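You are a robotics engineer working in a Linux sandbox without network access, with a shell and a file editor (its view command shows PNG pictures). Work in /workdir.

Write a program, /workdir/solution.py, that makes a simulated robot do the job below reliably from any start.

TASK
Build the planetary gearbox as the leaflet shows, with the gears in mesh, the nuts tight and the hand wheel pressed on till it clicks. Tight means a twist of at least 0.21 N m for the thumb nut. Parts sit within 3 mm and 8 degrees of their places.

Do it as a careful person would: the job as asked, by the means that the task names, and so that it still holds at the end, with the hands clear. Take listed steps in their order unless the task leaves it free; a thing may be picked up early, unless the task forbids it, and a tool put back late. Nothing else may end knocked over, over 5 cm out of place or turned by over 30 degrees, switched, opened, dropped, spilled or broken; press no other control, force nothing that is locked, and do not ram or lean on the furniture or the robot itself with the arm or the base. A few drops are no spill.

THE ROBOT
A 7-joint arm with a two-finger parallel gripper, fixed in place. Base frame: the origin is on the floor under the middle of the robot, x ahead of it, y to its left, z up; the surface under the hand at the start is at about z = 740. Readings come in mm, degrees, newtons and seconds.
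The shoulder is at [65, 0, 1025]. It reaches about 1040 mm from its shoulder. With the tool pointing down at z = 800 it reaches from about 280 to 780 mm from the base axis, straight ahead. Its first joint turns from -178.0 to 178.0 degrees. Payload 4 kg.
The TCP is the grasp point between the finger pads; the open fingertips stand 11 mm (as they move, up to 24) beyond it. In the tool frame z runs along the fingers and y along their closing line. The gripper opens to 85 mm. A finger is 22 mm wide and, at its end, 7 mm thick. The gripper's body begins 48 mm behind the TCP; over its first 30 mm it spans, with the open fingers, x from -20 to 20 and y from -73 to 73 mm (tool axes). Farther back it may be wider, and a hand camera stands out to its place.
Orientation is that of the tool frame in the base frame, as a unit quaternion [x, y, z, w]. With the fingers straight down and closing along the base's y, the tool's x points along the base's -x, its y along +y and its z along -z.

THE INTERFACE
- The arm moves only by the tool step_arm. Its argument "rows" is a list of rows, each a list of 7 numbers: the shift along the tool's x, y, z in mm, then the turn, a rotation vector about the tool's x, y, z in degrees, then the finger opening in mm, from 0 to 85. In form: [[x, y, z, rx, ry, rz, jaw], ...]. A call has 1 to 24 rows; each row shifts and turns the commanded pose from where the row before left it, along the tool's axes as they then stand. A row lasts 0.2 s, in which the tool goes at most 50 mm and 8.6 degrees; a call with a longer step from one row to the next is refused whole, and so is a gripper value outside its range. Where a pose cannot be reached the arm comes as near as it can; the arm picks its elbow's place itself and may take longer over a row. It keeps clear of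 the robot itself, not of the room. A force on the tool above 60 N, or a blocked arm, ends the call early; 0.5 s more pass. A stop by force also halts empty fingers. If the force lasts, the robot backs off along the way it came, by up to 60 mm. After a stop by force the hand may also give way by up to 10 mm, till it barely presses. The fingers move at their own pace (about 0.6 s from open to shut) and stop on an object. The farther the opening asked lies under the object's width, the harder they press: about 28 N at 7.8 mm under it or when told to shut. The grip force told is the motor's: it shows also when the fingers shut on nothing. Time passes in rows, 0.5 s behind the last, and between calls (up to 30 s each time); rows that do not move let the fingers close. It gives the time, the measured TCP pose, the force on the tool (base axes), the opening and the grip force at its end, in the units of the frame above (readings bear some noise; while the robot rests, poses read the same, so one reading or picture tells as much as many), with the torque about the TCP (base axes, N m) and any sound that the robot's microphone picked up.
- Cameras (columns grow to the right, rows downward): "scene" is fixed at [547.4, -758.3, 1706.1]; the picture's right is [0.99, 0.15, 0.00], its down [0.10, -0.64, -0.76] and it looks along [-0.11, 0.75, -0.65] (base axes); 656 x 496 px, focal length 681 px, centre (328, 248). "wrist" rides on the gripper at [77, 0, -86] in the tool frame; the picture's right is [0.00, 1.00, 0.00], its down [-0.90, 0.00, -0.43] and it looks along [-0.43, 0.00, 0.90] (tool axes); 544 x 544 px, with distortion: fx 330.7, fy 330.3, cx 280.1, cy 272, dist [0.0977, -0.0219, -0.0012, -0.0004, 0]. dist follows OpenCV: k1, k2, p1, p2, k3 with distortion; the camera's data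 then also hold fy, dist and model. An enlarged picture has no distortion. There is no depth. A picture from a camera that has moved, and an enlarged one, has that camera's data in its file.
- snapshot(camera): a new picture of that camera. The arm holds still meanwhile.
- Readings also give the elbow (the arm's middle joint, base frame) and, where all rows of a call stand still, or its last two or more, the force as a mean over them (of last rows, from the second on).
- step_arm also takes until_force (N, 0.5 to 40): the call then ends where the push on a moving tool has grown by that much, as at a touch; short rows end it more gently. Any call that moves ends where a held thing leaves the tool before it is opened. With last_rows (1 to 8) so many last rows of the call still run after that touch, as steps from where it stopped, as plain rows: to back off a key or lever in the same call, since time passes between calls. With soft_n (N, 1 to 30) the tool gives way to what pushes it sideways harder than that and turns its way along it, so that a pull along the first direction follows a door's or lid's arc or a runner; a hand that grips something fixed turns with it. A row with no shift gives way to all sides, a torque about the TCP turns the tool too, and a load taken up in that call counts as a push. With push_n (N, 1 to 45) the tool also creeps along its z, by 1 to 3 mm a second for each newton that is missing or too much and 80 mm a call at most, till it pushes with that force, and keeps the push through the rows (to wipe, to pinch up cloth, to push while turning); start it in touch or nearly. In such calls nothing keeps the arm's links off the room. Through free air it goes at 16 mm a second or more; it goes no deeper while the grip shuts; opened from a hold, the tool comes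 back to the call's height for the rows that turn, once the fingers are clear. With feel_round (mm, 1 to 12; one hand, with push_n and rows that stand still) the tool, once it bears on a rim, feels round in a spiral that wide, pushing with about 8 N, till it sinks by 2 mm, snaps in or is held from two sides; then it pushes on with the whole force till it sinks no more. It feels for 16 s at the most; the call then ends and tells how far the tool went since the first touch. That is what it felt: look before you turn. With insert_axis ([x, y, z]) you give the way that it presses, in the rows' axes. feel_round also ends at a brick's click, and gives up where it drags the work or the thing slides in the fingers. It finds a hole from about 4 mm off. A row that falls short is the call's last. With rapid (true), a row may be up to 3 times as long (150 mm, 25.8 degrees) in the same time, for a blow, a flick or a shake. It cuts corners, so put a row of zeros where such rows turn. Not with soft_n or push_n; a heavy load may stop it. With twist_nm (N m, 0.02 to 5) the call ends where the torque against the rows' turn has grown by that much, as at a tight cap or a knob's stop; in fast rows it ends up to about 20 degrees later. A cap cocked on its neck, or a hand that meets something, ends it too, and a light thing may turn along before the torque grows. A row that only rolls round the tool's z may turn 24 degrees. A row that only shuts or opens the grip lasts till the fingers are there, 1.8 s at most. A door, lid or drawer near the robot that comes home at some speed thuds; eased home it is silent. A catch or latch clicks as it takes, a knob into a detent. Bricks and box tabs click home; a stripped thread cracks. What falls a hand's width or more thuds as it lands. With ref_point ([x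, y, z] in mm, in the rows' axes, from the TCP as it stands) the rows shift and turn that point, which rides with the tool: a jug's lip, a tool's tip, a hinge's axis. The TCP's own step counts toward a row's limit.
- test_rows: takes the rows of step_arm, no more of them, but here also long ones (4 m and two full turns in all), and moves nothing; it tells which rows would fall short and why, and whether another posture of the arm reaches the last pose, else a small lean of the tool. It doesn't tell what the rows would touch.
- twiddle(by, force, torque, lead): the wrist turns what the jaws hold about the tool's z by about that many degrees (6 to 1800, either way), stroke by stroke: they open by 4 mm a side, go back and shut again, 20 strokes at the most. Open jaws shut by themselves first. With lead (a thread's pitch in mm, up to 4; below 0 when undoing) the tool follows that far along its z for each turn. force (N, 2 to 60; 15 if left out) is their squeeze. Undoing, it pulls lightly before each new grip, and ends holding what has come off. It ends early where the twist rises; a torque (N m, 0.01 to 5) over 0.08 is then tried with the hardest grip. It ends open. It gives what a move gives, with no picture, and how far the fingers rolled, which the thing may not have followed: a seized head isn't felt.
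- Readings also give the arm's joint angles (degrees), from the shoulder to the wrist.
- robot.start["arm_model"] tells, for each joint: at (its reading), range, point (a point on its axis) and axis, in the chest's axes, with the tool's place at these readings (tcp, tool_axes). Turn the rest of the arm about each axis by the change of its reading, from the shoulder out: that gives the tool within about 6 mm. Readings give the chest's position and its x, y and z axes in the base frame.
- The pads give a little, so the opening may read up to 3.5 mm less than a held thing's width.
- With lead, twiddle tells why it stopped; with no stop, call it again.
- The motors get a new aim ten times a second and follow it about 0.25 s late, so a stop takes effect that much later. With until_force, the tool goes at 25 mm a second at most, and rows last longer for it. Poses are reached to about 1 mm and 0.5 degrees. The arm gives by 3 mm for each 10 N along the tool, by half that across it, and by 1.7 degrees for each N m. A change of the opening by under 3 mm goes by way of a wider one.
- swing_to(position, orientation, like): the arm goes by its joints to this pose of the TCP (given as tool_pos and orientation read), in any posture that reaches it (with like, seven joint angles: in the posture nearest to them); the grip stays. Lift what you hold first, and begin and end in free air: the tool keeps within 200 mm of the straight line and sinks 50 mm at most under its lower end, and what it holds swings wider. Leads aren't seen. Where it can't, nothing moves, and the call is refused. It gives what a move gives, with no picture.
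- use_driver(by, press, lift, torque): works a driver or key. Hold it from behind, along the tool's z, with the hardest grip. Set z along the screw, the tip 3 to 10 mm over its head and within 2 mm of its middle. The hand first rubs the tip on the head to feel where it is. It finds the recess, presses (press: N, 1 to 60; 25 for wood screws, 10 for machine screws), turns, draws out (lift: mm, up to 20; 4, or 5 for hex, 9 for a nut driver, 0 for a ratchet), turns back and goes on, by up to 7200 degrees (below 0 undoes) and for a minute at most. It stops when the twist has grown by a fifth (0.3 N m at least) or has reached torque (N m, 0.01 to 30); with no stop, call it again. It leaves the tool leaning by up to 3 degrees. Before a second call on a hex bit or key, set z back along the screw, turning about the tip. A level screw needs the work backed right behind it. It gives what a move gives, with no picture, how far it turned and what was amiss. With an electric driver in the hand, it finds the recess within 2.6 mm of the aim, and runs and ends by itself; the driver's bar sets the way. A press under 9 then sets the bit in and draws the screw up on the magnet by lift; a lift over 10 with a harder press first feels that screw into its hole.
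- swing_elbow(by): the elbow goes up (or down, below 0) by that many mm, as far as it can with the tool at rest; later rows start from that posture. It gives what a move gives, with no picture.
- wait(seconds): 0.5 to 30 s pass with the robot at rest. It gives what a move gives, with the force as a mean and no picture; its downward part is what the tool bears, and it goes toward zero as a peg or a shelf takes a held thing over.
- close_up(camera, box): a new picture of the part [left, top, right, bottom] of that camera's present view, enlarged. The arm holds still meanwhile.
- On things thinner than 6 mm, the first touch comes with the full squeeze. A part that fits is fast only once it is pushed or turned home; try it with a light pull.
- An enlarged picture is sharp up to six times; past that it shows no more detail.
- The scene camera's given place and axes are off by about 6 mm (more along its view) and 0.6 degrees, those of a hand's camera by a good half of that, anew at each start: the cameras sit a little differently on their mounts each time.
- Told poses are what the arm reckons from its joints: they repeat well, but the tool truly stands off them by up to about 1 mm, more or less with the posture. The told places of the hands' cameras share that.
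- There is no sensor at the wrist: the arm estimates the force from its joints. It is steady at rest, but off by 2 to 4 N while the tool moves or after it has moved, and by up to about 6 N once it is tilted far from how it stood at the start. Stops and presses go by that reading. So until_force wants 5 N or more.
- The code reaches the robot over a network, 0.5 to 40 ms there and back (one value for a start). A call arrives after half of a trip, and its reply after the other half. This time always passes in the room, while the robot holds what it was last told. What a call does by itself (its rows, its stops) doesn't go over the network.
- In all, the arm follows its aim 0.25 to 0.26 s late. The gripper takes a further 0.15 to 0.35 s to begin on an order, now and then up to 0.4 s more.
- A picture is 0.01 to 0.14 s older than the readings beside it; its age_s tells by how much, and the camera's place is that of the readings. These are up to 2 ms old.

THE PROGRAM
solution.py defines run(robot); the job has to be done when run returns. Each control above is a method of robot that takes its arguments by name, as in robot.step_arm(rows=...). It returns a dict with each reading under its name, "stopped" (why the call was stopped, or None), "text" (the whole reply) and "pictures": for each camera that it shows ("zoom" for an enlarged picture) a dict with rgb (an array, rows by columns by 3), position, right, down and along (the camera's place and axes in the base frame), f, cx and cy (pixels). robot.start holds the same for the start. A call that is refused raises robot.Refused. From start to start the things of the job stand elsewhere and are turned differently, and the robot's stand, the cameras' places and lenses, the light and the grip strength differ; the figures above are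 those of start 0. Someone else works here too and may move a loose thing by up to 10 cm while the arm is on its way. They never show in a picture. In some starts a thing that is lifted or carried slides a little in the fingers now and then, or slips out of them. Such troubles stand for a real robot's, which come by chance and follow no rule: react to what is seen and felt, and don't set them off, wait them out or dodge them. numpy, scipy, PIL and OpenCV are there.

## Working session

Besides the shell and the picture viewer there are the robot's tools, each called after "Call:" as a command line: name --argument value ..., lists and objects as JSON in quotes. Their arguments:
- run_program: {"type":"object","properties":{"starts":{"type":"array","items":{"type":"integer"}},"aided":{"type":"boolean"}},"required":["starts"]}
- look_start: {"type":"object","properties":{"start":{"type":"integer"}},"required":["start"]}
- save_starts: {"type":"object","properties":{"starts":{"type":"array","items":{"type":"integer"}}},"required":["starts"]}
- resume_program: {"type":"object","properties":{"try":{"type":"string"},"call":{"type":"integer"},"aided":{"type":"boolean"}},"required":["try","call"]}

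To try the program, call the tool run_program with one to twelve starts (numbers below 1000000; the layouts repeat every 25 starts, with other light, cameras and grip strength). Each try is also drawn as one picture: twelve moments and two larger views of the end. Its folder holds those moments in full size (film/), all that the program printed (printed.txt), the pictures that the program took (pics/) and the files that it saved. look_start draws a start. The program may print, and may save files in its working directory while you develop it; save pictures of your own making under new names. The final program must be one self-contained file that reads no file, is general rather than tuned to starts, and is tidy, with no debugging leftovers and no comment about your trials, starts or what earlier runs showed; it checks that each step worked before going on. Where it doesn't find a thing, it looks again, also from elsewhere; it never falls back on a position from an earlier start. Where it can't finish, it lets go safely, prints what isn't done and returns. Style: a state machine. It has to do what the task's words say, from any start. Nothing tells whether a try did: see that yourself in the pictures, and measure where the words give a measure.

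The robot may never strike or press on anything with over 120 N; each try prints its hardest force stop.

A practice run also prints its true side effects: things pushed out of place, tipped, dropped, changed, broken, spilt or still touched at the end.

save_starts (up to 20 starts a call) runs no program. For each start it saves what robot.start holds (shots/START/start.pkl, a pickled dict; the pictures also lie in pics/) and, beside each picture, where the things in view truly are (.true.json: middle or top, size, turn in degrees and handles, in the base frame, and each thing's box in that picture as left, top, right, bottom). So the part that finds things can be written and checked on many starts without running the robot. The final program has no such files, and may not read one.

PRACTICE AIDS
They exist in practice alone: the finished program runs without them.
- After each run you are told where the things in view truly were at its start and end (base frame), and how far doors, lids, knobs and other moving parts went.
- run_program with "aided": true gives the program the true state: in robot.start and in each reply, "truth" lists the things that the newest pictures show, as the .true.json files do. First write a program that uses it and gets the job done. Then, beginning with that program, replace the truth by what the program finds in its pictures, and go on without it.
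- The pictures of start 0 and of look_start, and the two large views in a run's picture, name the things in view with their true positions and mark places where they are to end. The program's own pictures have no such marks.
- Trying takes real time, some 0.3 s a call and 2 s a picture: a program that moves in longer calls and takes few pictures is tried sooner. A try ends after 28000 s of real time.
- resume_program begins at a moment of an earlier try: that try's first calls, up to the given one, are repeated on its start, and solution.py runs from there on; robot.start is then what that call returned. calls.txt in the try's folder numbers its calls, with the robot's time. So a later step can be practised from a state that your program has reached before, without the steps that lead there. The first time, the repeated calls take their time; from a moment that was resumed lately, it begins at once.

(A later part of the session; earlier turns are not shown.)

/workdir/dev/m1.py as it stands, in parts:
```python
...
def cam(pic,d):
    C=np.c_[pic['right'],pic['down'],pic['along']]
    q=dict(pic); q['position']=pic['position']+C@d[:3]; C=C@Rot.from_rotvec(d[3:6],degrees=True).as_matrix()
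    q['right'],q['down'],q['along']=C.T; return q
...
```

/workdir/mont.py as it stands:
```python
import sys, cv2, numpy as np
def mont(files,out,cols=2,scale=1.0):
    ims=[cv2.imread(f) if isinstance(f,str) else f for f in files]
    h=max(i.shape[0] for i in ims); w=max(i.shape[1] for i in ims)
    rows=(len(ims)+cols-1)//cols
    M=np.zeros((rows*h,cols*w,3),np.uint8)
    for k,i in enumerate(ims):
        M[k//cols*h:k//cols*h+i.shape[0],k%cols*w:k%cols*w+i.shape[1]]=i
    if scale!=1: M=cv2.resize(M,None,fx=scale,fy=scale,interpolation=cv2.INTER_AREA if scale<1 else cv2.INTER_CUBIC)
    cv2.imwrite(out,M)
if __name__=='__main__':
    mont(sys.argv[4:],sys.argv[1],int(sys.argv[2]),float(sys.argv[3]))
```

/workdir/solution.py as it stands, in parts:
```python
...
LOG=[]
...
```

View /workdir/tmp/a.png

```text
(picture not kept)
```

```bash
cd /workdir; mkdir -p src; cat > src/10_geom.py <<'EOF'
import itertools
import math

import cv2
import numpy as np
from scipy.spatial.transform import Rotation

# ---------------------------------------------------------------- poses


def pose(x=0.0, y=0.0, z=0.0, yaw=0.0):
    """Rigid transform: a turn about z, then a shift."""
    c, s = math.cos(math.radians(yaw)), math.sin(math.radians(yaw))
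    return np.array([[c, -s, 0, x], [s, c, 0, y], [0, 0, 1, z], [0, 0, 0, 1.0]])


def twist(six):
    """Rigid transform from a shift and a rotation vector in degrees."""
    T = np.eye(4)
    T[:3, :3] = Rotation.from_rotvec(np.radians(six[3:6])).as_matrix()
    T[:3, 3] = six[:3]
    return T


def untwist(T):
    return np.r_[T[:3, 3], Rotation.from_matrix(T[:3, :3]).as_rotvec(degrees=True)]


def inv(T):
    U = np.eye(4)
    U[:3, :3] = T[:3, :3].T
    U[:3, 3] = -T[:3, :3].T @ T[:3, 3]
    return U


def apply(T, points):
    return np.asarray(points, float) @ T[:3, :3].T + T[:3, 3]


def placed(T, position):
    U = T.copy()
    U[:3, 3] = position
    return U


def raised(T, dz):
    return pose(z=dz) @ T


def blend(A, B, share):
    """The pose that lies this share of the straight way from A to B."""
    return A @ twist(share * untwist(inv(A) @ B))


def yaw_of(T):
    return math.degrees(math.atan2(T[1, 0], T[0, 0]))


def tilt_of(T):
    return math.degrees(math.acos(np.clip(T[2, 2], -1, 1)))


def wrap(angle, period=360.0):
    return (angle + period / 2) % period - period / 2


def polar(radius, angle):
    a = np.radians(angle)
    return np.stack([radius * np.cos(a), radius * np.sin(a)], -1)


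def apart(A, B):
    """Level distance between two poses."""
    return float(np.linalg.norm(A[:2, 3] - B[:2, 3]))


def unit(v):
    return v / np.maximum(np.linalg.norm(v, axis=-1, keepdims=True), 1e-9)


DOWN = np.diag([1.0, -1.0, -1.0, 1.0])

EOF
cat > src/20_shape.py <<'EOF'
# ---------------------------------------------------------------- shapes


class Shape:
    """A part as a stack of discs and slabs on z = 0, with the edges that a camera sees on it."""

    def __init__(self, radius, period=0, spacing=0.8):
        self.radius, self.period, self.spacing = radius, period, spacing
        self.scale = min(10.0, 600.0 / radius)
        self.half = int(radius * self.scale) + 8
        self.heights = np.zeros((2 * self.half + 1,) * 2, np.float32)
        self.points, self.tangents, self.barrels, self.prisms = [], [], [], []

    def paint(self, outline, height, cut=False):
        mask = np.zeros(self.heights.shape, np.uint8)
        cv2.fillPoly(mask, [np.round((outline * self.scale + self.half) * 16).astype(np.int32)], 1, shift=4)
        choose = np.minimum if cut else np.maximum
        self.heights[mask > 0] = choose(self.heights[mask > 0], height)

    def edge(self, line, z=None, closed=True):
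        line = np.asarray(line, float)
        line = line if z is None else np.c_[line, np.full(len(line), z)]
        line = np.r_[line, line[:1]] if closed else line
        steps = np.diff(line, axis=0)
        run = np.r_[0, np.cumsum(np.linalg.norm(steps, axis=1))]
        count = max(1, round(run[-1] / self.spacing))
        at = (np.arange(count) + 0.5) * run[-1] / count
        self.points.append(np.stack([np.interp(at, run, line[:, k]) for k in range(3)], 1))
        self.tangents.append(unit(steps[np.searchsorted(run, at) - 1]))

    def slab(self, outline, z0, z1, foot=True, top=True):
        outline = np.asarray(outline, float)
        self.paint(outline, z1)
        self.prisms.append((outline, z0, z1))
        for z, wanted in ((z0, foot), (z1, top)):
            if wanted:
                self.edge(outline, z)

    def disc(self, radius, z0, z1, at=(0, 0), bevel=(0, 0), foot=True):
        inset, drop = bevel
        self.slab(circle(radius, at), z0, z1 - drop, foot)
        self.barrels.append((np.asarray(at, float), radius, z0, z1 - drop))
        if inset:
            self.paint(circle(radius - inset / 2, at), z1 - drop / 2)
            self.slab(circle(radius - inset, at), z1 - drop, z1, foot=False)

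    def bore(self, radius, z1, at=(0, 0), bevel=0.0):
        self.paint(circle(radius, at), 0, cut=True)
        self.edge(circle(radius, at), z1 - bevel)
        if bevel:
            self.paint(circle(radius + bevel, at), z1 - bevel, cut=True)
            self.edge(circle(radius + bevel, at), z1)

    def finish(self):
        self.points, self.tangents = np.concatenate(self.points), np.concatenate(self.tangents)
        self.height = float(self.heights.max())
        self.core = cv2.erode(self.heights, cv2.getStructuringElement(cv2.MORPH_ELLIPSE, (5, 5)))
        return self

    def height_at(self, xy):
        cell = np.clip(np.round(xy * self.scale).astype(int) + self.half, 0, 2 * self.half)
        return self.core[cell[..., 1], cell[..., 0]]

    def hides(self, points, eye):
        """Which points this shape hides from the eye, all in the shape's frame."""
        ray = unit(eye - points)
        ray = np.where(np.abs(ray) < 1e-6, 1e-6, ray)
        low = ([-self.radius, -self.radius, 0] - points) / ray
        high = ([self.radius, self.radius, self.height] - points) / ray
        enter = np.maximum(np.minimum(low, high).max(1), 0.3)
        leave = np.maximum(low, high).min(1)
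        hidden = np.zeros(len(points), bool)
        cross = np.flatnonzero(leave > enter)
        if len(cross):
            share = np.linspace(0, 1, 90) ** 1.4
            reach = enter[cross, None] + (leave - enter)[cross, None] * share
            probe = points[cross, None] + reach[..., None] * ray[cross, None]
            inside = (probe[..., 2] > 0.1) & (probe[..., 2] < self.height_at(probe[..., :2]) - 0.1)
            hidden[cross] = inside.any(1)
        return hidden

    def edges(self, eye):
        """Points and directions of the edges in sight of the eye."""
        points, tangents = [self.points], [self.tangents]
        for at, radius, z0, z1 in self.barrels:
            away = eye[:2] - at
            if np.hypot(*away) > 2 * radius and z1 - z0 > self.spacing:
                z = np.arange(z0 + self.spacing / 2, z1, self.spacing)
                graze = math.degrees(math.acos(radius / np.hypot(*away)))
                for side in (-graze, graze):
                    xy = at + polar(radius, math.degrees(math.atan2(away[1], away[0])) + side)
                    points.append(np.c_[np.tile(xy, (len(z), 1)), z])
                    tangents.append(np.tile([0, 0, 1.0], (len(z), 1)))
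        points, tangents = np.concatenate(points), np.concatenate(tangents)
        keep = ~self.hides(points, eye) & (np.abs((unit(eye - points) * tangents).sum(1)) < 0.97)
        return points[keep], tangents[keep]


def circle(radius, at=(0, 0)):
    return polar(radius, np.arange(0, 360, 5.0)) + at


def around(piece, count):
    """A piece of outline, repeated round the z axis."""
    piece = np.asarray(piece, float)
    size = piece.shape[1]
    return np.concatenate([piece @ pose(yaw=360 / count * k)[:size, :size].T for k in range(count)])


def star(hub, half_width, length):
    """Outline of a round hub with three round-ended arms, the first along x."""
    root = math.degrees(math.asin(half_width / hub))
    tip = polar(half_width, np.linspace(-90, 90, 25)) + (length, 0)
    return around(np.r_[tip, polar(hub, np.linspace(root, 120 - root, 40))], 3)

EOF
cat > src/30_view.py <<'EOF'

# ---------------------------------------------------------------- pictures


class View:
    """A picture with its camera; `mount` corrects the told camera pose in the camera's own frame."""

    def __init__(self, picture, mount=None, tool=None):
        self.rgb = np.ascontiguousarray(picture["rgb"])
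        axes = np.array([picture["right"], picture["down"], picture["along"]], float).T
        self.told = np.eye(4)
        self.told[:3, :3] = Rotation.from_matrix(axes).as_matrix()
        self.told[:3, 3] = picture["position"]
        self.T = self.told if mount is None else self.told @ mount
        self.tool = tool
        self.f = np.array([picture["f"], picture.get("fy") or picture["f"]], float)
        self.centre = np.array([picture["cx"], picture["cy"]], float) - 0.5
        self.dist = np.zeros(5) if picture.get("dist") is None else np.array(picture["dist"], float)
        self.size = np.array(self.rgb.shape[1::-1])
        self.blockers = []
        self._slopes = None
        self._fields = {}

    def project(self, points, camera=None):
        local = apply(inv(self.T if camera is None else camera), points)
        xy = local[..., :2] / np.maximum(local[..., 2:], 1.0)
        if self.dist.any():
            k1, k2, p1, p2, k3 = self.dist
            x, y = xy[..., 0], xy[..., 1]
            rr = np.minimum(x * x + y * y, 2.0)
            gain = 1 + rr * (k1 + rr * (k2 + rr * k3))
            xy = np.stack([x * gain + 2 * p1 * x * y + p2 * (rr + 2 * x * x),
                           y * gain + p1 * (rr + 2 * y * y) + 2 * p2 * x * y], -1)
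        return xy * self.f + self.centre

    def ground(self, pixels, z):
        """Where the rays through these pixels meet the level plane at z."""
        xy = (np.asarray(pixels, float).reshape(-1, 2) - self.centre) / self.f
        if self.dist.any():
            xy = cv2.undistortPoints(xy[:, None], np.eye(3), self.dist)[:, 0]
        ray = np.c_[xy, np.ones(len(xy))] @ self.T[:3, :3].T
        return self.T[:3, 3] + ray * (z - self.T[2, 3]) / np.minimum(ray[:, 2:], -1e-3)

    def contains(self, pixels, margin=3):
        return ((pixels > margin) & (pixels < self.size - 1 - margin)).all(-1)

    def pixels_per_mm(self, point):
        return float(self.f[0] / max(apply(inv(self.T), point)[2], 20.0))

    def slopes(self):
        """Colour gradients (x then y, three channels each), scaled so that 1 is a faint edge."""
        if self._slopes is None:
            image = cv2.GaussianBlur(np.sqrt(self.rgb.astype(np.float32) + 8), (0, 0), 1.1)
            both = np.dstack([cv2.Sobel(image, cv2.CV_32F, *order, scale=0.125) for order in ((1, 0), (0, 1))])
            grain = np.median(np.linalg.norm(both, axis=2))
            self._slopes = both / max(0.06, 3.5 * grain)
        return self._slopes

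    def field(self, blur):
        """Thin edges as doubled-angle vectors, spread over `blur` pixels."""
        blur = max(1.0, round(blur * 2) / 2)
        if blur not in self._fields:
            gx, gy = self.slopes()[..., :3], self.slopes()[..., 3:]
            xx, yy, xy = (gx * gx).sum(2), (gy * gy).sum(2), (gx * gy).sum(2)
            power = xx + yy
            angle = 0.5 * np.arctan2(2 * xy, xx - yy)
            grid = np.dstack(np.meshgrid(np.arange(self.size[0]), np.arange(self.size[1])))
            step = np.dstack([np.cos(angle), np.sin(angle)])
            ridge = (power >= sample(power, grid + step)) & (power >= sample(power, grid - step))
            vectors = np.dstack([xx - yy, 2 * xy]) * (ridge / (power + 2.0))[..., None]
            self._fields[blur] = cv2.GaussianBlur(vectors.astype(np.float32), (0, 0), blur) * 2.5 * blur
        return self._fields[blur]

    def unblocked(self, points, others=()):
        keep = self.contains(self.project(points))
        for shape, T in itertools.chain(self.blockers, others):
            keep[keep] = ~shape.hides(apply(inv(T), points[keep]), apply(inv(T), self.T[:3, 3]))
        return keep

    def edges(self, shape, T, others=()):
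        """The shape's edges that this picture should show, in the shape's frame."""
        points, tangents = shape.edges(apply(inv(T), self.T[:3, 3]))
        keep = self.unblocked(apply(T, points), others)
        return points[keep], tangents[keep]

    def trace(self, T, points, tangents):
        pixels = self.project(apply(T, points))
        along = unit(self.project(apply(T, points + 0.05 * tangents)) - pixels)
        return pixels, np.stack([-along[:, 1], along[:, 0]], 1)

    def gaps(self, pixels, normals, reach):
        """Distance along each normal to the likeliest picture edge, and that edge's strength (0 to 1)."""
        steps = np.arange(-math.ceil(reach * 2) - 1, math.ceil(reach * 2) + 2) * 0.5
        probes = pixels[:, None] + steps[:, None] * normals[:, None]
        gx, gy = sample(self.slopes()[..., :3], probes), sample(self.slopes()[..., 3:], probes)
        nx, ny = normals[:, None, :1], normals[:, None, 1:]
        across = np.linalg.norm(gx * nx + gy * ny, axis=2)
        along = np.linalg.norm(gy * nx - gx * ny, axis=2)
        left, mid, right = across[:, :-2], across[:, 1:-1], across[:, 2:]
        peak = (mid >= left) & (mid > right) & (mid > 1.5 * along[:, 1:-1])
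        strength = peak * mid ** 2 / (mid ** 2 + 1.5)
        best = np.argmax(strength * np.exp(-(steps[1:-1] / reach) ** 2), axis=1)
        row = np.arange(len(pixels))
        left, mid, right = left[row, best], mid[row, best], right[row, best]
        fine = np.clip(0.25 * (right - left) / np.maximum(2 * mid - left - right, 1e-6), -0.5, 0.5)
        return steps[best + 1] + fine, strength[row, best]


def sample(image, pixels):
    """Bilinear samples of an image at a two-dimensional array of pixel positions."""
    return cv2.remap(np.ascontiguousarray(image), np.asarray(pixels, np.float32), None, cv2.INTER_LINEAR)

EOF
cat > dev/lib.py <<'EOF'
import glob,sys,pickle,json
sys.path.insert(0,'/workdir')
for _f in sorted(glob.glob('/workdir/src/*.py')): exec(compile(open(_f).read(),_f,'exec'))
from mont import mont
np.set_printoptions(precision=2,suppress=True,linewidth=170)
def draw(v,items,others=(),scale=1,col=(255,0,255)):
    im=cv2.resize(v.rgb[...,::-1],None,fx=scale,fy=scale,interpolation=cv2.INTER_CUBIC)
    for sh,T in items:
        p,t=v.edges(sh,T,others)
        for u in (v.project(apply(T,p))+.5)*scale-.5: im[int(round(u[1])),int(round(u[0]))]=col
    return im
def ortho(v,T,z,half,res):
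    g=np.arange(-half,half+1e-6,1/res); X,Y=np.meshgrid(g,-g)
    return sample(v.rgb[...,::-1],v.project(apply(T,np.stack([X,Y,0*X+z],-1))))
EOF
cat > dev/m2.py <<'EOF'
# rough mount from bore centroids (translation views) and plate screws
exec(open('dev/lib.py').read())
from scipy.optimize import least_squares
L=pickle.load(open('dev/geo0.pkl','rb'))
obs=[];pts=[]
for l in L:
    if l['tag']!='plate': continue
    v=View(l['pic']); g=v.rgb.mean(2)
    n,lab,st,ce=cv2.connectedComponentsWithStats((g<65).astype('u1'))
    for i in range(1,n):
        if 150<st[i,4]<1500 and st[i,4]>0.6*st[i,2]*st[i,3] and st[i,0]>0 and st[i,1]>0 and st[i,0]+st[i,2]<544 and st[i,1]+st[i,3]<544:
            P=v.ground(ce[i],751)[0]; r=np.hypot(*(P[:2]-[347,419]))
            if 105<r<135:
                k=[j for j,q in enumerate(pts) if np.linalg.norm(q-P)<20]
                if not k: pts.append(P); k=[len(pts)-1]
                obs.append((v,k[0],ce[i]))
for tag,P,fn in (('spacer',[389,268,750],lambda r,g,b:g>1.3*r),('wheel',[564,104,749],lambda r,g,b:r>1.7*g)):
    pts.append(np.array(P,float))
    for l in L:
        if l['tag']!=tag: continue
        v=View(l['pic']); m=fn(*np.moveaxis(cv2.GaussianBlur(v.rgb,(0,0),1).astype(float)+3,2,0)).astype('u1')
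        c=max(cv2.findContours(m,cv2.RETR_EXTERNAL,cv2.CHAIN_APPROX_NONE)[0],key=cv2.contourArea); M=cv2.moments(cv2.convexHull(c))
        obs.append((v,len(pts)-1,np.array([M['m10'],M['m01']])/M['m00']))
def res(x):
    out=[(v.project(x[6+3*k:9+3*k],v.told@twist(x[:6]))-uv)/v.pixels_per_mm(pts[k]) for v,k,uv in obs]
    return np.r_[np.ravel(out),(x[20]-750)*1,x[:3]*0.02,x[3:6]*0.2]
s=least_squares(res,np.r_[np.zeros(6),np.ravel(pts)])
D=s.x[:6]; S=s.x[6:].reshape(-1,3); print(D,S,np.std(s.fun)); S=S[:4]; c=S.mean(0); yaw=np.mean([(np.degrees(np.arctan2(*(q-c)[1::-1]))-45)%90 for q in S])
print(c,yaw,apply(inv(pose(*c,yaw)),S))
V=lambda t,i:View([l for l in L if l['tag']==t][i]['pic'],twist(D))
def grid(im,half,res,st):
    for k in np.arange(-half,half+1,st):
        u=int(round((k+half)*res)); 
        for m in np.arange(-half,half+1,st): cv2.drawMarker(im,(u,int(round((m+half)*res))),(255,0,255),0,3 if k or m else 9)
    return im
ims=[grid(ortho(V(t,i),T,z,h,260/h),h,260/h,st) for t,i,T,z,h,st in [('plate',2,pose(c[0],c[1],740,yaw),10,100,10),('carrier',0,pose(272,249,740,28),8,60,5),('ring',0,pose(218,629,740,100),16,90,10),('bridge',0,pose(625,336,740,137),9,100,10),('planet',0,pose(163,399,740,108),15,25,5),('sun',0,pose(-80,690,740,26),15,25,5)]]
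mont(ims,'tmp/a.png',3)
EOF
python3 dev/m2.py
```

```text
[ 0.36  0.48  7.19  0.03 -0.03  0.28] [[223.5  417.33 749.48]
 [468.14 417.06 749.27]
 [346.04 539.43 749.43]
 [345.62 295.01 749.62]
 [389.1  267.58 750.01]
 [564.1  103.67 746.49]] 0.20165348703380892
[345.83 417.21 749.45] 44.91870335396918 [[-86.54  86.46   0.03]
 [ 86.51 -86.47  -0.18]
 [ 86.45  86.39  -0.02]
 [-86.43 -86.38   0.17]]
```

View /workdir/tmp/a.png

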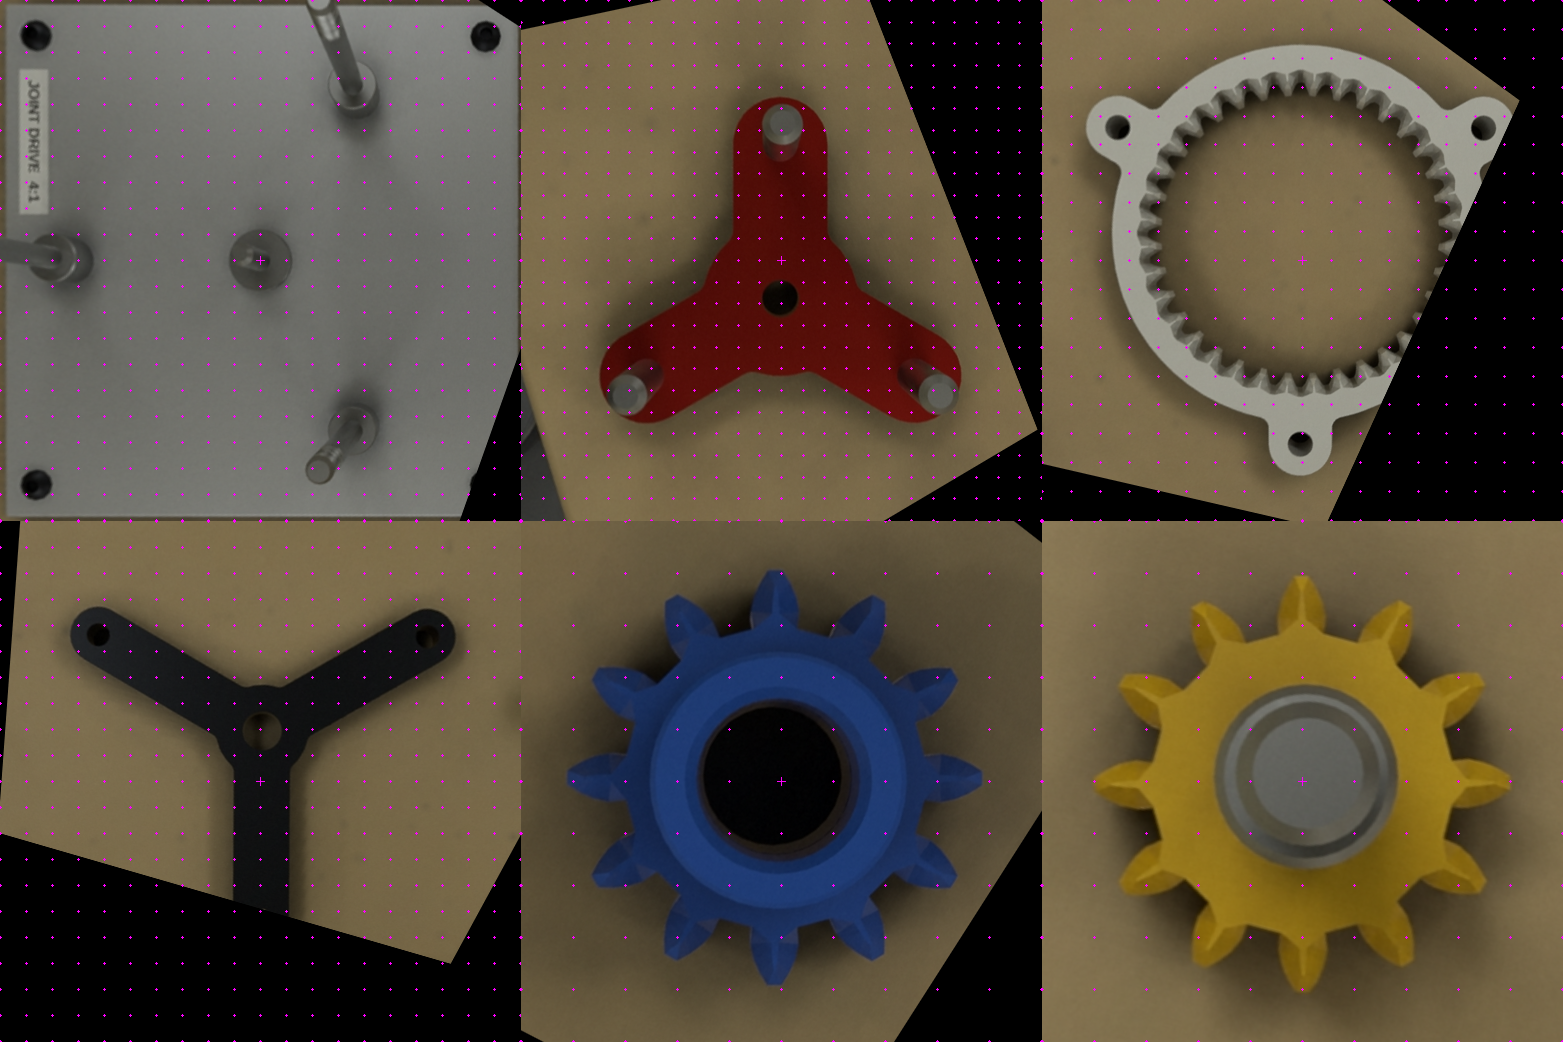

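```bash
cd /workdir; cat > src/40_fit.py <<'EOF'

# ---------------------------------------------------------------- fitting shapes to pictures


def search(view, shape, candidates, reach, blur, others=()):
    """Best of the candidate poses, each shifted level by up to `reach` mm, and its score."""
    best = (-1.0, candidates[0])
    field = view.field(blur * view.pixels_per_mm(candidates[0][:3, 3]))
    ticks = np.arange(-math.ceil(reach / blur), math.ceil(reach / blur) + 1) * blur
    shifts = np.array([s for s in itertools.product(ticks, ticks) if math.hypot(*s) <= reach + blur / 2])
    for T in candidates:
        points, tangents = view.edges(shape, T, others)
        if len(points) < 12:
            continue
        some = np.linspace(0, len(points) - 1, min(len(points), 300)).astype(int)
        points, tangents = points[some], tangents[some]
        pixels, normals = view.trace(T, points, tangents)
        flow = np.stack([view.project(apply(T, points) + axis) - pixels for axis in np.eye(3)[:2]])
        doubled = np.c_[normals[:, 0] ** 2 - normals[:, 1] ** 2, 2 * normals[:, 0] * normals[:, 1]]
        found = sample(field, pixels + np.tensordot(shifts, flow, 1))
        scores = np.minimum((found * doubled).sum(2), 1.0).mean(1)
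        if scores.max() > best[0]:
            best = (float(scores.max()), pose(*shifts[scores.argmax()]) @ T)
    return best[::-1]


def adjust(views, shape, posed, sigma, reaches=(1.2, 0.7, 0.4, 0.3), others=()):
    """Least squares on edges. posed(x, view) is the shape's pose; sigma is how far each x may be from 0.

    Returns x and the share of the shape's edges that the pictures bear out."""
    sigma = np.asarray(sigma, float)
    x, quality = np.zeros(len(sigma)), 0.0
    for reach in reaches:
        sights = [(view, *view.edges(shape, posed(x, view), others)) for view in views]
        sights = [sight for sight in sights if len(sight[1]) > 5]
        for _ in range(2 if sights else 0):
            rows, gaps, weights, borne = [], [], [], []
            for view, points, tangents in sights:
                T = posed(x, view)
                scale = view.pixels_per_mm(apply(T, points.mean(0)))
                window = max(reach * scale, 1.5)
                pixels, normals = view.trace(T, points, tangents)
                gap, strength = view.gaps(pixels, normals, window)
                moved = [view.project(apply(posed(x + 0.01 * e, view), points)) for e in np.eye(len(x))]
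                rows.append(np.stack([((m - pixels) * normals).sum(1) for m in moved], 1) / (0.01 * scale))
                gaps.append(gap / scale)
                weights.append(strength / (1 + (gap / (0.4 * window)) ** 2))
                borne.append((strength > 0.25) & (np.abs(gap) < max(0.22 * scale, 1.0)))
            J, gap, weight = np.concatenate(rows) * sigma, np.concatenate(gaps), np.concatenate(weights) / 0.3 ** 2
            pull = J.T @ (weight * gap) - x / np.maximum(sigma, 1e-9)
            x = x + sigma * np.linalg.solve(J.T @ (J * weight[:, None]) + np.eye(len(x)), pull)
            quality = float(np.concatenate(borne).mean())
    return x, quality


LEVEL = (5, 5, 0, 0, 0, 10)


def refine(views, shape, T, sigma=LEVEL, **options):
    """Pose near T that fits the pictures best, and its quality."""
    x, quality = adjust(views, shape, lambda x, view: T @ twist(x), sigma, **options)
    return T @ twist(x), quality

EOF
cat > dev/m3.py <<'EOF'
exec(open('dev/lib.py').read())
L=pickle.load(open('dev/geo0.pkl','rb'))
def teeth(s,d):
    half=np.array([[d['r0'],d['w0']],[16.5,d['w1']],[18.5,d['w2']],[d['rt'],d['w3']]])
    tooth=np.r_[half*[1,-1],half[::-1]]
    s.slab(around(tooth,12),d['zl'],d['zu'],False,False)
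    for t in around(tooth,12).reshape(12,-1,2):
        s.edge(t,d['zu'],False); s.edge(t,d['zl'],False)
    s.slab(circle(d['rr']),0,d['zt'],False,False)
    for t in around(polar(d['rr'],np.array([9,21.])),12).reshape(12,-1,2): s.edge(t,d['zt'],False)
def plate(d):
    s=Shape(104,360,1.5); h=d['h']
    s.slab([[h,h],[-h,h],[-h,-h],[h,-h]],0,d['t'],False)
    for at in around([[d['sc']]*2],4): s.disc(d['sr'],d['t'],d['sz'],at,foot=False)
    for at in around(polar(d['R'],np.array([60.])),3):
        s.disc(d['cr'],d['t'],d['cz'],at); s.disc(d['r'],d['cz'],d['z'],at,(d['b'],d['bd']),False)
    s.disc(d['wr'],d['t'],d['wz']); s.disc(d['pr'],d['wz'],d['pz'],bevel=(1.2,1.5),foot=False)
    return s.finish()
def carrier(d):
    s=Shape(48,120); s.slab(star(d['hub'],d['w'],d['R']),0,d['t'])
    for at in around([[d['R'],0]],3): s.disc(d['r'],d['t'],d['z'],at,(d['b'],d['bd']),False)
    s.bore(d['br'],d['t']); return s.finish()
def bridge(d):
    s=Shape(86,120); s.slab(star(d['hub'],d['w'],d['R']),0,d['t'])
    for at in around([[d['R'],0]],3): s.bore(d['r'],d['t'],at)
    s.bore(d['br'],d['t']); return s.finish()
def ring(d):
    s=Shape(86,120); s.slab(star(d['hub'],d['w'],d['R']),0,d['t'])
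    for at in around([[d['R'],0]],3): s.bore(d['r'],d['t'],at)
    s.paint(circle(55),0,True); return s.finish()
def tube(d):
    s=Shape(24,0,0.5); s.disc(d['r'],d['z0'],d['z'],bevel=(d.get('b',0),d.get('bd',0)))
    if 'br' in d: s.bore(d['br'],d['z'],bevel=d['bb'])
    return s.finish()
def planet(d):
    s=Shape(22,30,0.5); teeth(s,d); s.disc(d['r'],d['zt'],d['z'],bevel=(d['b'],d['bd'])); s.bore(d['br'],d['z'],bevel=d['bb']); return s.finish()
def sun(d):
    s=Shape(22,30,0.5); teeth(s,d); s.disc(d['r'],d['zt'],d['z'],bevel=(d['b'],d['bd']),foot=False); s.disc(d['r2'],d['z'],d['z2'],bevel=(d['b2'],d['bd2']),foot=False); return s.finish()
G=dict(r0=14.4,w0=2.1,w1=2.3,w2=1.8,rt=20.5,w3=.6,zl=3,zu=11,rr=14.2,zt=14)
M=dict(
 plate=[plate,dict(h=100,t=10,sc=88,sr=6,sz=10.5,R=74,cr=9,cz=22,r=4,z=82,b=1,bd=1.5,wr=12,wz=12,pr=4,pz=32),pose(345.8,417.2,740,45)],
 carrier=[carrier,dict(hub=18,w=11,R=36,t=8,r=4,z=38,b=1.2,bd=1.2,br=4.3),pose(272,249,740,28)@pose(0,-9,0,90)],
 ring=[ring,dict(hub=66,w=11,R=74,t=16,r=4.5),pose(218,629,740,100)@pose(0,9.5,0,-90)],
 bridge=[bridge,dict(hub=18,w=11,R=74,t=9,r=4.5,br=7.5),pose(625,336,740,137)@pose(0,18.5,0,-90)],
 spacer=[tube,dict(r=9,z0=.5,z=20,b=.5,bd=.5,br=4.4,bb=1),pose(389,268,740)],
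 bush=[tube,dict(r=7,z0=.5,z=30,b=.7,bd=.7,br=4.2,bb=1),pose(531,-20,740)],
 nut=[tube,dict(r=13.9,z0=0.1,z=14,br=4.4,bb=.8),pose(417,221,740)],
 wheel=[tube,dict(r=20,z0=0.1,z=18,b=3,bd=3),pose(564,104,740)],
 planet=[planet,dict(G,r=12,z=30,b=1,bd=1,br=7.2,bb=1),pose(163,399,740,108)],
 sun=[sun,dict(G,r=7,z=57,b=1,bd=1,r2=5,z2=67,b2=1,bd2=1),pose(-80,690,740,26)])
mount=twist(np.array([0.36,0.48,7.19,0.03,-0.03,0.28]))@twist(np.array([0,1.7,-3.6,0,0,0]))
import os
if os.path.exists('dev/m3.pkl'):
    mount,old=pickle.load(open('dev/m3.pkl','rb'))
    for n in M:
        if n not in sys.argv[2:]: M[n][1].update(old[n][0]); M[n][2]=old[n][1]
VS={n:[View(l['pic'],mount) for l in L if l['tag']==n] for n in M}
def raw(fn,d):
    p,h=Shape.paint,Shape.finish
    Shape.paint=lambda *a,**k:None
    def fin(s): s.points,s.tangents=np.concatenate(s.points),np.concatenate(s.tangents); s.hides=lambda p,e:np.zeros(len(p),bool); return s
    Shape.finish=fin
    s=fn(d); Shape.paint,Shape.finish=p,h; return s
def it(reach,dims,msig):
    global mount
    N=6+sum(4+len(M[n][1]) for n in M); H=np.zeros((N,N)); g=np.zeros(N); o=6; rep=[]
    for n,(fn,d,T) in M.items():
        sh=fn(d); r0=raw(fn,d); rs=[raw(fn,dict(d,**{k:d[k]+1e-5})) for k in d]; idx=np.r_[0:6,o:o+4+len(d)]; q=[]
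        for v in VS[n]:
            eye=apply(inv(T),v.T[:3,3]); P,t=r0.edges(eye); k=~sh.hides(P,eye)&v.contains(v.project(apply(T,P)))
            px,nn=v.trace(T,P[k],t[k]); sc=v.pixels_per_mm(T[:3,3]); win=max(1.5,reach*sc); gap,st=v.gaps(px,nn,win)
            cols=[v.project(apply(T,P[k]),v.T@twist(e*1e-5)) for e in np.eye(6)]+[v.project(apply(T@twist(e*1e-5),P[k])) for e in np.eye(6)[[0,1,2,5]]]
            for r in rs:
                Q=r.edges(eye)[0]; cols.append(v.project(apply(T,Q[k])) if len(Q)==len(P) else px)
            J=np.stack([((c-px)*nn).sum(1) for c in cols],1)/1e-5/sc; w=st/(1+(gap/(.4*win))**2)/.3**2
            H[np.ix_(idx,idx)]+=J.T@(J*w[:,None]); g[idx]+=J.T@(w*gap/sc); q.append(((st>.25)&(abs(gap)<max(1,.22*sc))).mean())
        sig=np.r_[5,5,.3,5,np.full(len(d),dims)]; i=np.arange(o,o+4+len(d)); H[i,i]+=1/sig**2; g[o+2]+=(740-T[2,3])/.3**2; o+=4+len(d); rep.append(np.round(q,2))
    i=np.arange(6); H[i,i]+=1/msig**2
    x=np.linalg.solve(H,g); mount=mount@twist(x[:6]); o=6
    for n in M:
        M[n][2]=M[n][2]@pose(*x[o:o+4]); o+=4
        for k in M[n][1]: M[n][1][k]+=x[o]; o+=1
        for v in VS[n]: v.T=v.told@mount
    return rep
for a in eval(sys.argv[1]): rep=it(*a)
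print(untwist(mount))
for n,q in zip(M,rep): print(n,M[n][2][:3,3],round(yaw_of(M[n][2]),1),q,' '.join(f'{k}={v:.2f}' for k,v in M[n][1].items()))
pickle.dump((mount,{n:M[n][1:] for n in M}),open('dev/m3.pkl','wb'))
def dr(n,i):
    v=VS[n][i]; sh=M[n][0](M[n][1]); u=v.project(apply(M[n][2],sh.points)); lo=np.clip(u.min(0)-8,0,544); hi=np.clip(u.max(0)+8,0,544); s=400/max(hi-lo)
    return draw(v,[(sh,M[n][2])],scale=s)[int(lo[1]*s):int(hi[1]*s),int(lo[0]*s):int(hi[0]*s)]
mont([dr(n,-1) for n in M]+[dr('wheel',1),dr('planet',1)],'tmp/a.png',4)
EOF
time python3 dev/m3.py "[(2,.01,3)]*4+[(1.5,.3,3)]*4+[(1,.5,3)]*3+[(.5,.5,3)]*3+[(.3,.5,3)]*2"
```

```text
[-0.09  1.45  4.59  0.11  0.07  0.25]
plate [345.93 417.2  740.03] 45.0 [0.79 0.63 0.87 0.86 0.71 0.85] h=99.72 t=9.29 sc=87.01 sr=5.76 sz=10.42 R=74.07 cr=9.08 cz=20.55 r=3.93 z=80.41 b=0.96 bd=1.60 wr=12.31 wz=10.72 pr=3.86 pz=33.58
carrier [276.3  241.44 739.92] 118.1 [0.89 0.56 0.82 0.6  0.85] hub=17.97 w=10.97 R=36.00 t=9.00 r=4.02 z=38.08 b=1.51 bd=1.61 br=4.22
ring [208.82 627.22 740.77] 10.0 [0.96 0.89 0.93 0.87] hub=65.99 w=11.08 R=73.87 t=15.80 r=4.25
bridge [611.38 322.54 740.32] 46.8 [0.98 0.87 0.88 0.35] hub=17.93 w=10.89 R=73.83 t=8.99 r=4.36 br=7.59
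spacer [389.01 267.8  739.99] -7.7 [0.99 0.91 0.85 0.93 0.81] r=8.96 z0=0.32 z=19.83 b=-0.02 bd=0.34 br=4.44 bb=1.01
bush [530.57 -20.64 739.99] -1.1 [0.59 0.88 0.8  0.96 0.91] r=6.94 z0=0.06 z=29.90 b=0.29 bd=0.63 br=4.33 bb=0.85
nut [416.69 220.78 740.  ] -0.1 [0.53 0.57 0.96 0.96 0.88] r=13.60 z0=3.30 z=13.58 br=4.32 bb=0.86
wheel [563.89 103.79 739.97] -0.5 [0.86 0.86 0.84 0.78 0.77] r=19.24 z0=-0.67 z=19.22 b=3.07 bd=3.15
planet [162.77 398.9  740.01] 108.0 [0.96 0.31 0.85 0.74 0.8 ] r0=14.40 w0=2.10 w1=2.44 w2=1.85 rt=20.46 w3=0.75 zl=3.16 zu=13.12 rr=14.63 zt=16.40 r=11.48 z=29.94 b=0.00 bd=0.39 br=7.33 bb=1.00
sun [-80.19 690.36 740.02] 26.3 [0.91 0.82 0.35 0.82 0.81] r0=14.39 w0=2.11 w1=2.45 w2=1.86 rt=20.44 w3=0.73 zl=3.31 zu=13.22 rr=14.65 zt=16.24 r=7.00 z=56.51 b=0.86 bd=2.20 r2=5.01 z2=67.19 b2=1.20 bd2=1.26
real	0m27.429s
user	0m25.199s
sys	0m0.965s
```

View /workdir/tmp/a.png

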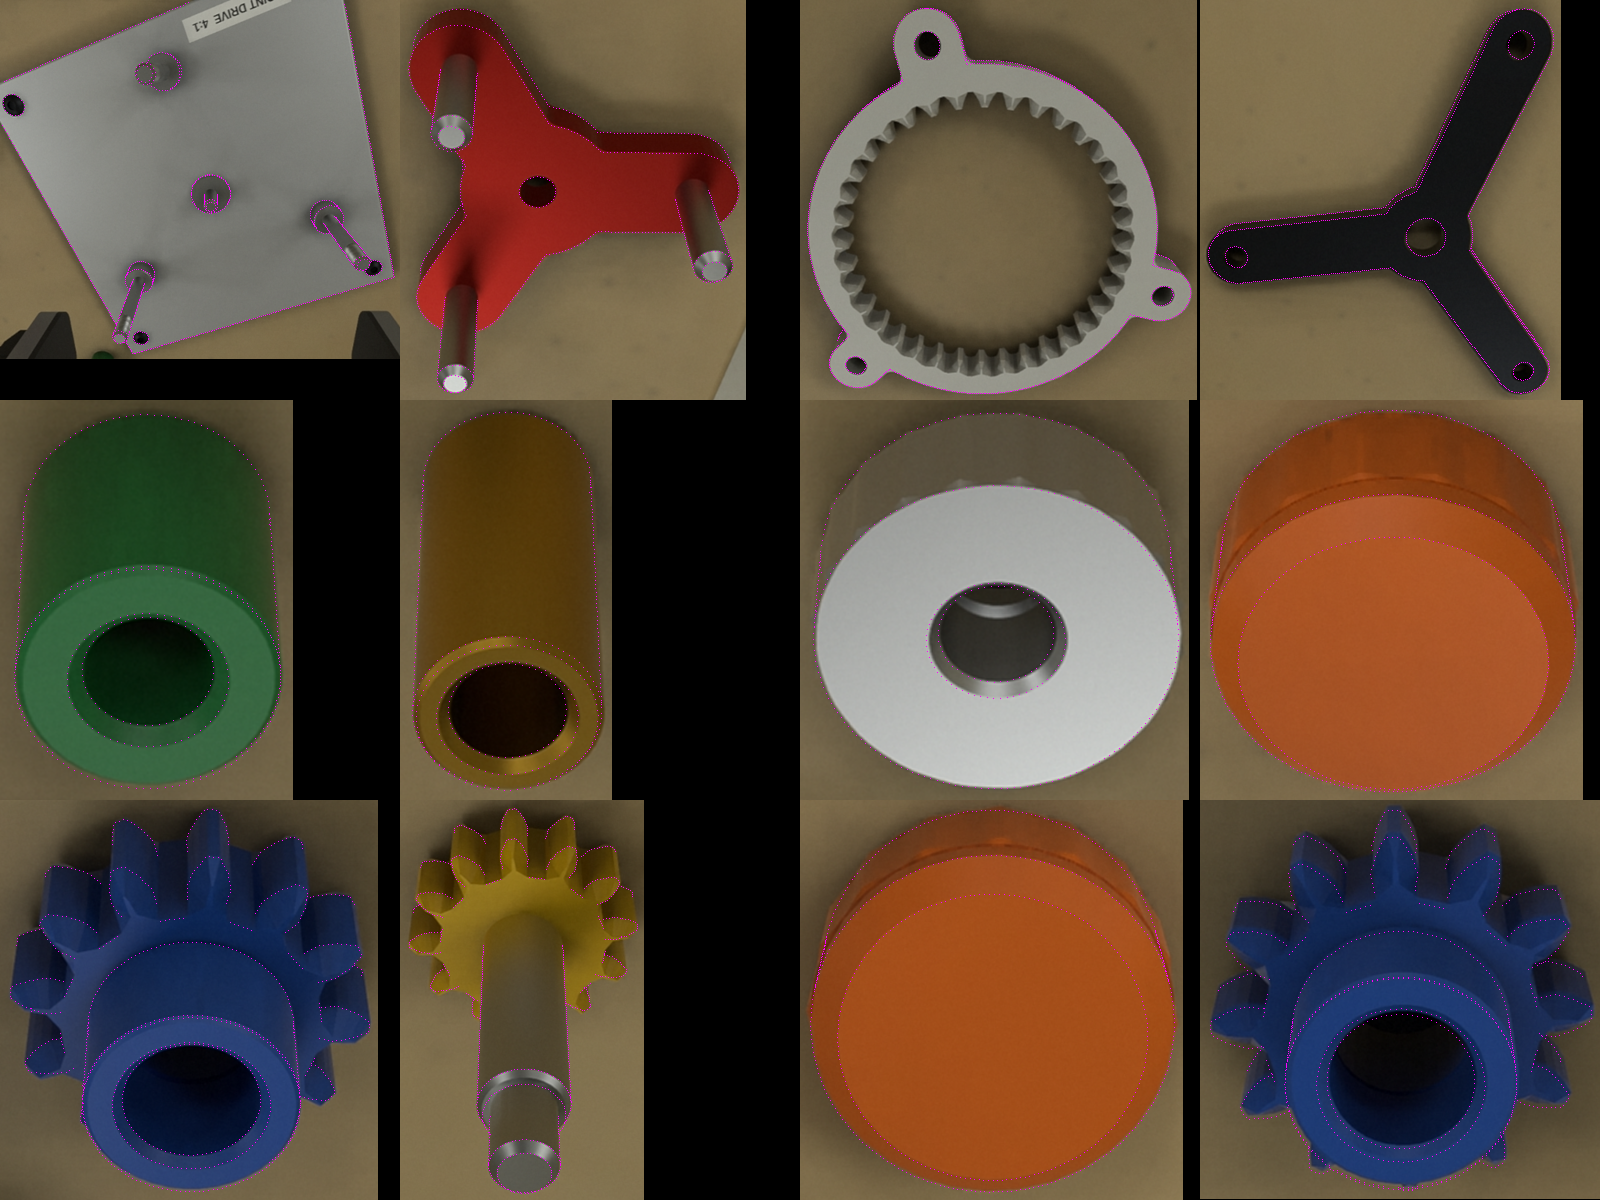

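```bash
cd /workdir
cat > src/60_arm.py <<'EOF'

# ---------------------------------------------------------------- the arm


class Arm:
    """Moves the tool through poses in the base frame.

    Rows act on the commanded pose, which no reading gives and round which the tool strays a little;
    a Kalman filter keeps track of it."""

    NOISE = np.diag([0.45] * 3 + [0.2] * 3) ** 2

    def __init__(self, robot):
        self.robot = robot
        model, chest = robot.start["arm_model"], np.array(robot.start["chest position"])
        joints = np.array(model["point"])
        self.shoulder = chest + [joints[0, 0], joints[0, 1], joints[1, 2]]
        self.span = np.linalg.norm(joints[3] - joints[1]) + np.linalg.norm(joints[5] - joints[3])
        self.hand = np.linalg.norm(np.array(model["tcp"]) - joints[5])
        self.read(robot.start)
        self.jaw = min(85.0, self.width)
        self.forget_aim()

    def read(self, reply):
        self.reply = reply
        self.T = np.eye(4)
        self.T[:3, :3] = Rotation.from_quat(reply["orientation"]).as_matrix()
        self.T[:3, 3] = reply["tool_pos"]
        self.width = reply["width"]
        self.force = np.array(reply["wrist_force"])
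        return reply

    def forget_aim(self):
        self.aim, self.doubt = self.T.copy(), self.NOISE * 9

    def track_aim(self, aim, free):
        x, y, z = np.radians(aim[:3, 3] - self.aim[:3, 3])
        carry = np.eye(6)
        carry[:3, 3:] = [[0, z, -y], [-z, 0, x], [y, -x, 0]]
        self.aim, self.doubt = aim, carry @ self.doubt @ carry.T + self.NOISE * 0.02
        if free:
            turn = Rotation.from_matrix(self.T[:3, :3] @ aim[:3, :3].T).as_rotvec(degrees=True)
            miss = np.r_[self.T[:3, 3] - aim[:3, 3], turn]
            weighed = np.linalg.solve(self.doubt + self.NOISE, miss)
            if miss @ weighed > 40:
                self.forget_aim()
                return
            fix = twist(self.doubt @ weighed)
            self.aim = placed(fix @ aim, aim[:3, 3] + fix[:3, 3])
            self.doubt = self.doubt - self.doubt @ np.linalg.solve(self.doubt + self.NOISE, self.doubt)

    def control(self, name, **arguments):
        """Any control after which the commanded pose is not known."""
        reply = self.read(getattr(self.robot, name)(**arguments))
        self.forget_aim()
        return reply

    def move(self, *poses, jaw=None, step=30.0, free=True, **options):
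        """Goes through the poses in straight lines. Returns why it was stopped, or None."""
        self.jaw = self.jaw if jaw is None else float(jaw)
        way = [self.aim]
        for goal in poses:
            start, change = way[-1], untwist(inv(way[-1]) @ goal)
            count = math.ceil(max(np.linalg.norm(change[:3]) / step, np.linalg.norm(change[3:]) / 8.0, 1e-6))
            way += [blend(start, goal, (k + 1) / count) for k in range(count)]
        for first in range(0, len(way) - 1, 24):
            leg = way[first:first + 25]
            rows = [[*map(float, untwist(inv(a) @ b)), self.jaw] for a, b in zip(leg, leg[1:])]
            stopped = self.read(self.robot.step_arm(rows=rows, **options))["stopped"]
            if stopped or "push_n" in options or "soft_n" in options:
                self.forget_aim()
                return stopped
            self.track_aim(self.aim @ inv(leg[0]) @ leg[-1], free)
        return None

    def set_jaw(self, opening, free=False):
        return self.move(self.aim, self.aim, jaw=opening, free=free)

    def bearing(self, position):
        """Distance and direction of a position, seen from the arm's foot."""
        x, y = np.asarray(position)[:2] - self.shoulder[:2]
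        return math.hypot(x, y), math.degrees(math.atan2(y, x))

    def stance(self, radius, azimuth, z, roll=0.0, lean=0.0, cant=0.0):
        """Tool pose from polar coordinates. With no roll the camera is on the far side; lean tips outward."""
        return (pose(*self.shoulder[:2], 0, azimuth) @ twist([radius, 0, z, cant, -lean, 0])
                @ pose(yaw=roll) @ DOWN)

    def coordinates(self, T):
        """The inverse of stance."""
        radius, azimuth = self.bearing(T[:3, 3])
        local = pose(yaw=-azimuth) @ T @ DOWN
        tip = unit(np.cross([0, 0, 1], local[:3, 2])) * tilt_of(local)
        return np.array([radius, azimuth, T[2, 3], yaw_of(twist([0, 0, 0, *-tip]) @ local), -tip[1], tip[0]])

    def stretch(self, T):
        """Distance from shoulder to wrist, as a share of the straight arm's."""
        return float(np.linalg.norm(T[:3, 3] - self.hand * T[:3, 2] - self.shoulder) / self.span)

EOF
cat > dev/e3.py <<'EOF'
import pickle
def run(robot):
    A=Arm(robot); LOG=[]
    sc=View(robot.start['pictures']['scene']); c=sc.ground(sc.centre,740)[0]; r0,az=A.bearing(c); print('centre',c.round(),r0,az,A.span,A.hand)
    A.move(placed(A.aim,[*A.T[:2,3],1130]))
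    T=A.stance(420,az,1130)
    r=A.control('swing_to',position=T[:3,3].tolist(),orientation=Rotation.from_matrix(T[:3,:3]).as_quat().tolist(),like=[az,15,0,75,0,90,0]); print(r['joint angles'],r['clock'],r['stopped'])
    r=A.control('swing_elbow',by=200); print(r['joint angles'],r['clock'],r['stopped'])
    for rad,lean,offs in ((480,0,(-60,-30,0,30,60)),(700,22,(60,36,12,-12,-36,-60))):
        for o in offs:
            a=A.coordinates(A.aim); b=np.array([rad,az+o,1080,0,lean,0])
            s=A.move(*[A.stance(*(a+(b-a)*k/3)) for k in (1,2,3)],step=45)
            r=robot.snapshot(camera='wrist'); LOG.append(dict(pic=r['pictures']['wrist'],T=A.T,w=A.width,truth=r.get('truth')))
            if s or o==60: print(s,untwist(inv(A.aim)@A.T).round(1),A.reply['joint angles'])
    pickle.dump(LOG,open('log.pkl','wb'))
EOF
cat src/*.py dev/e3.py > solution.py
```

```text
(no output)
```

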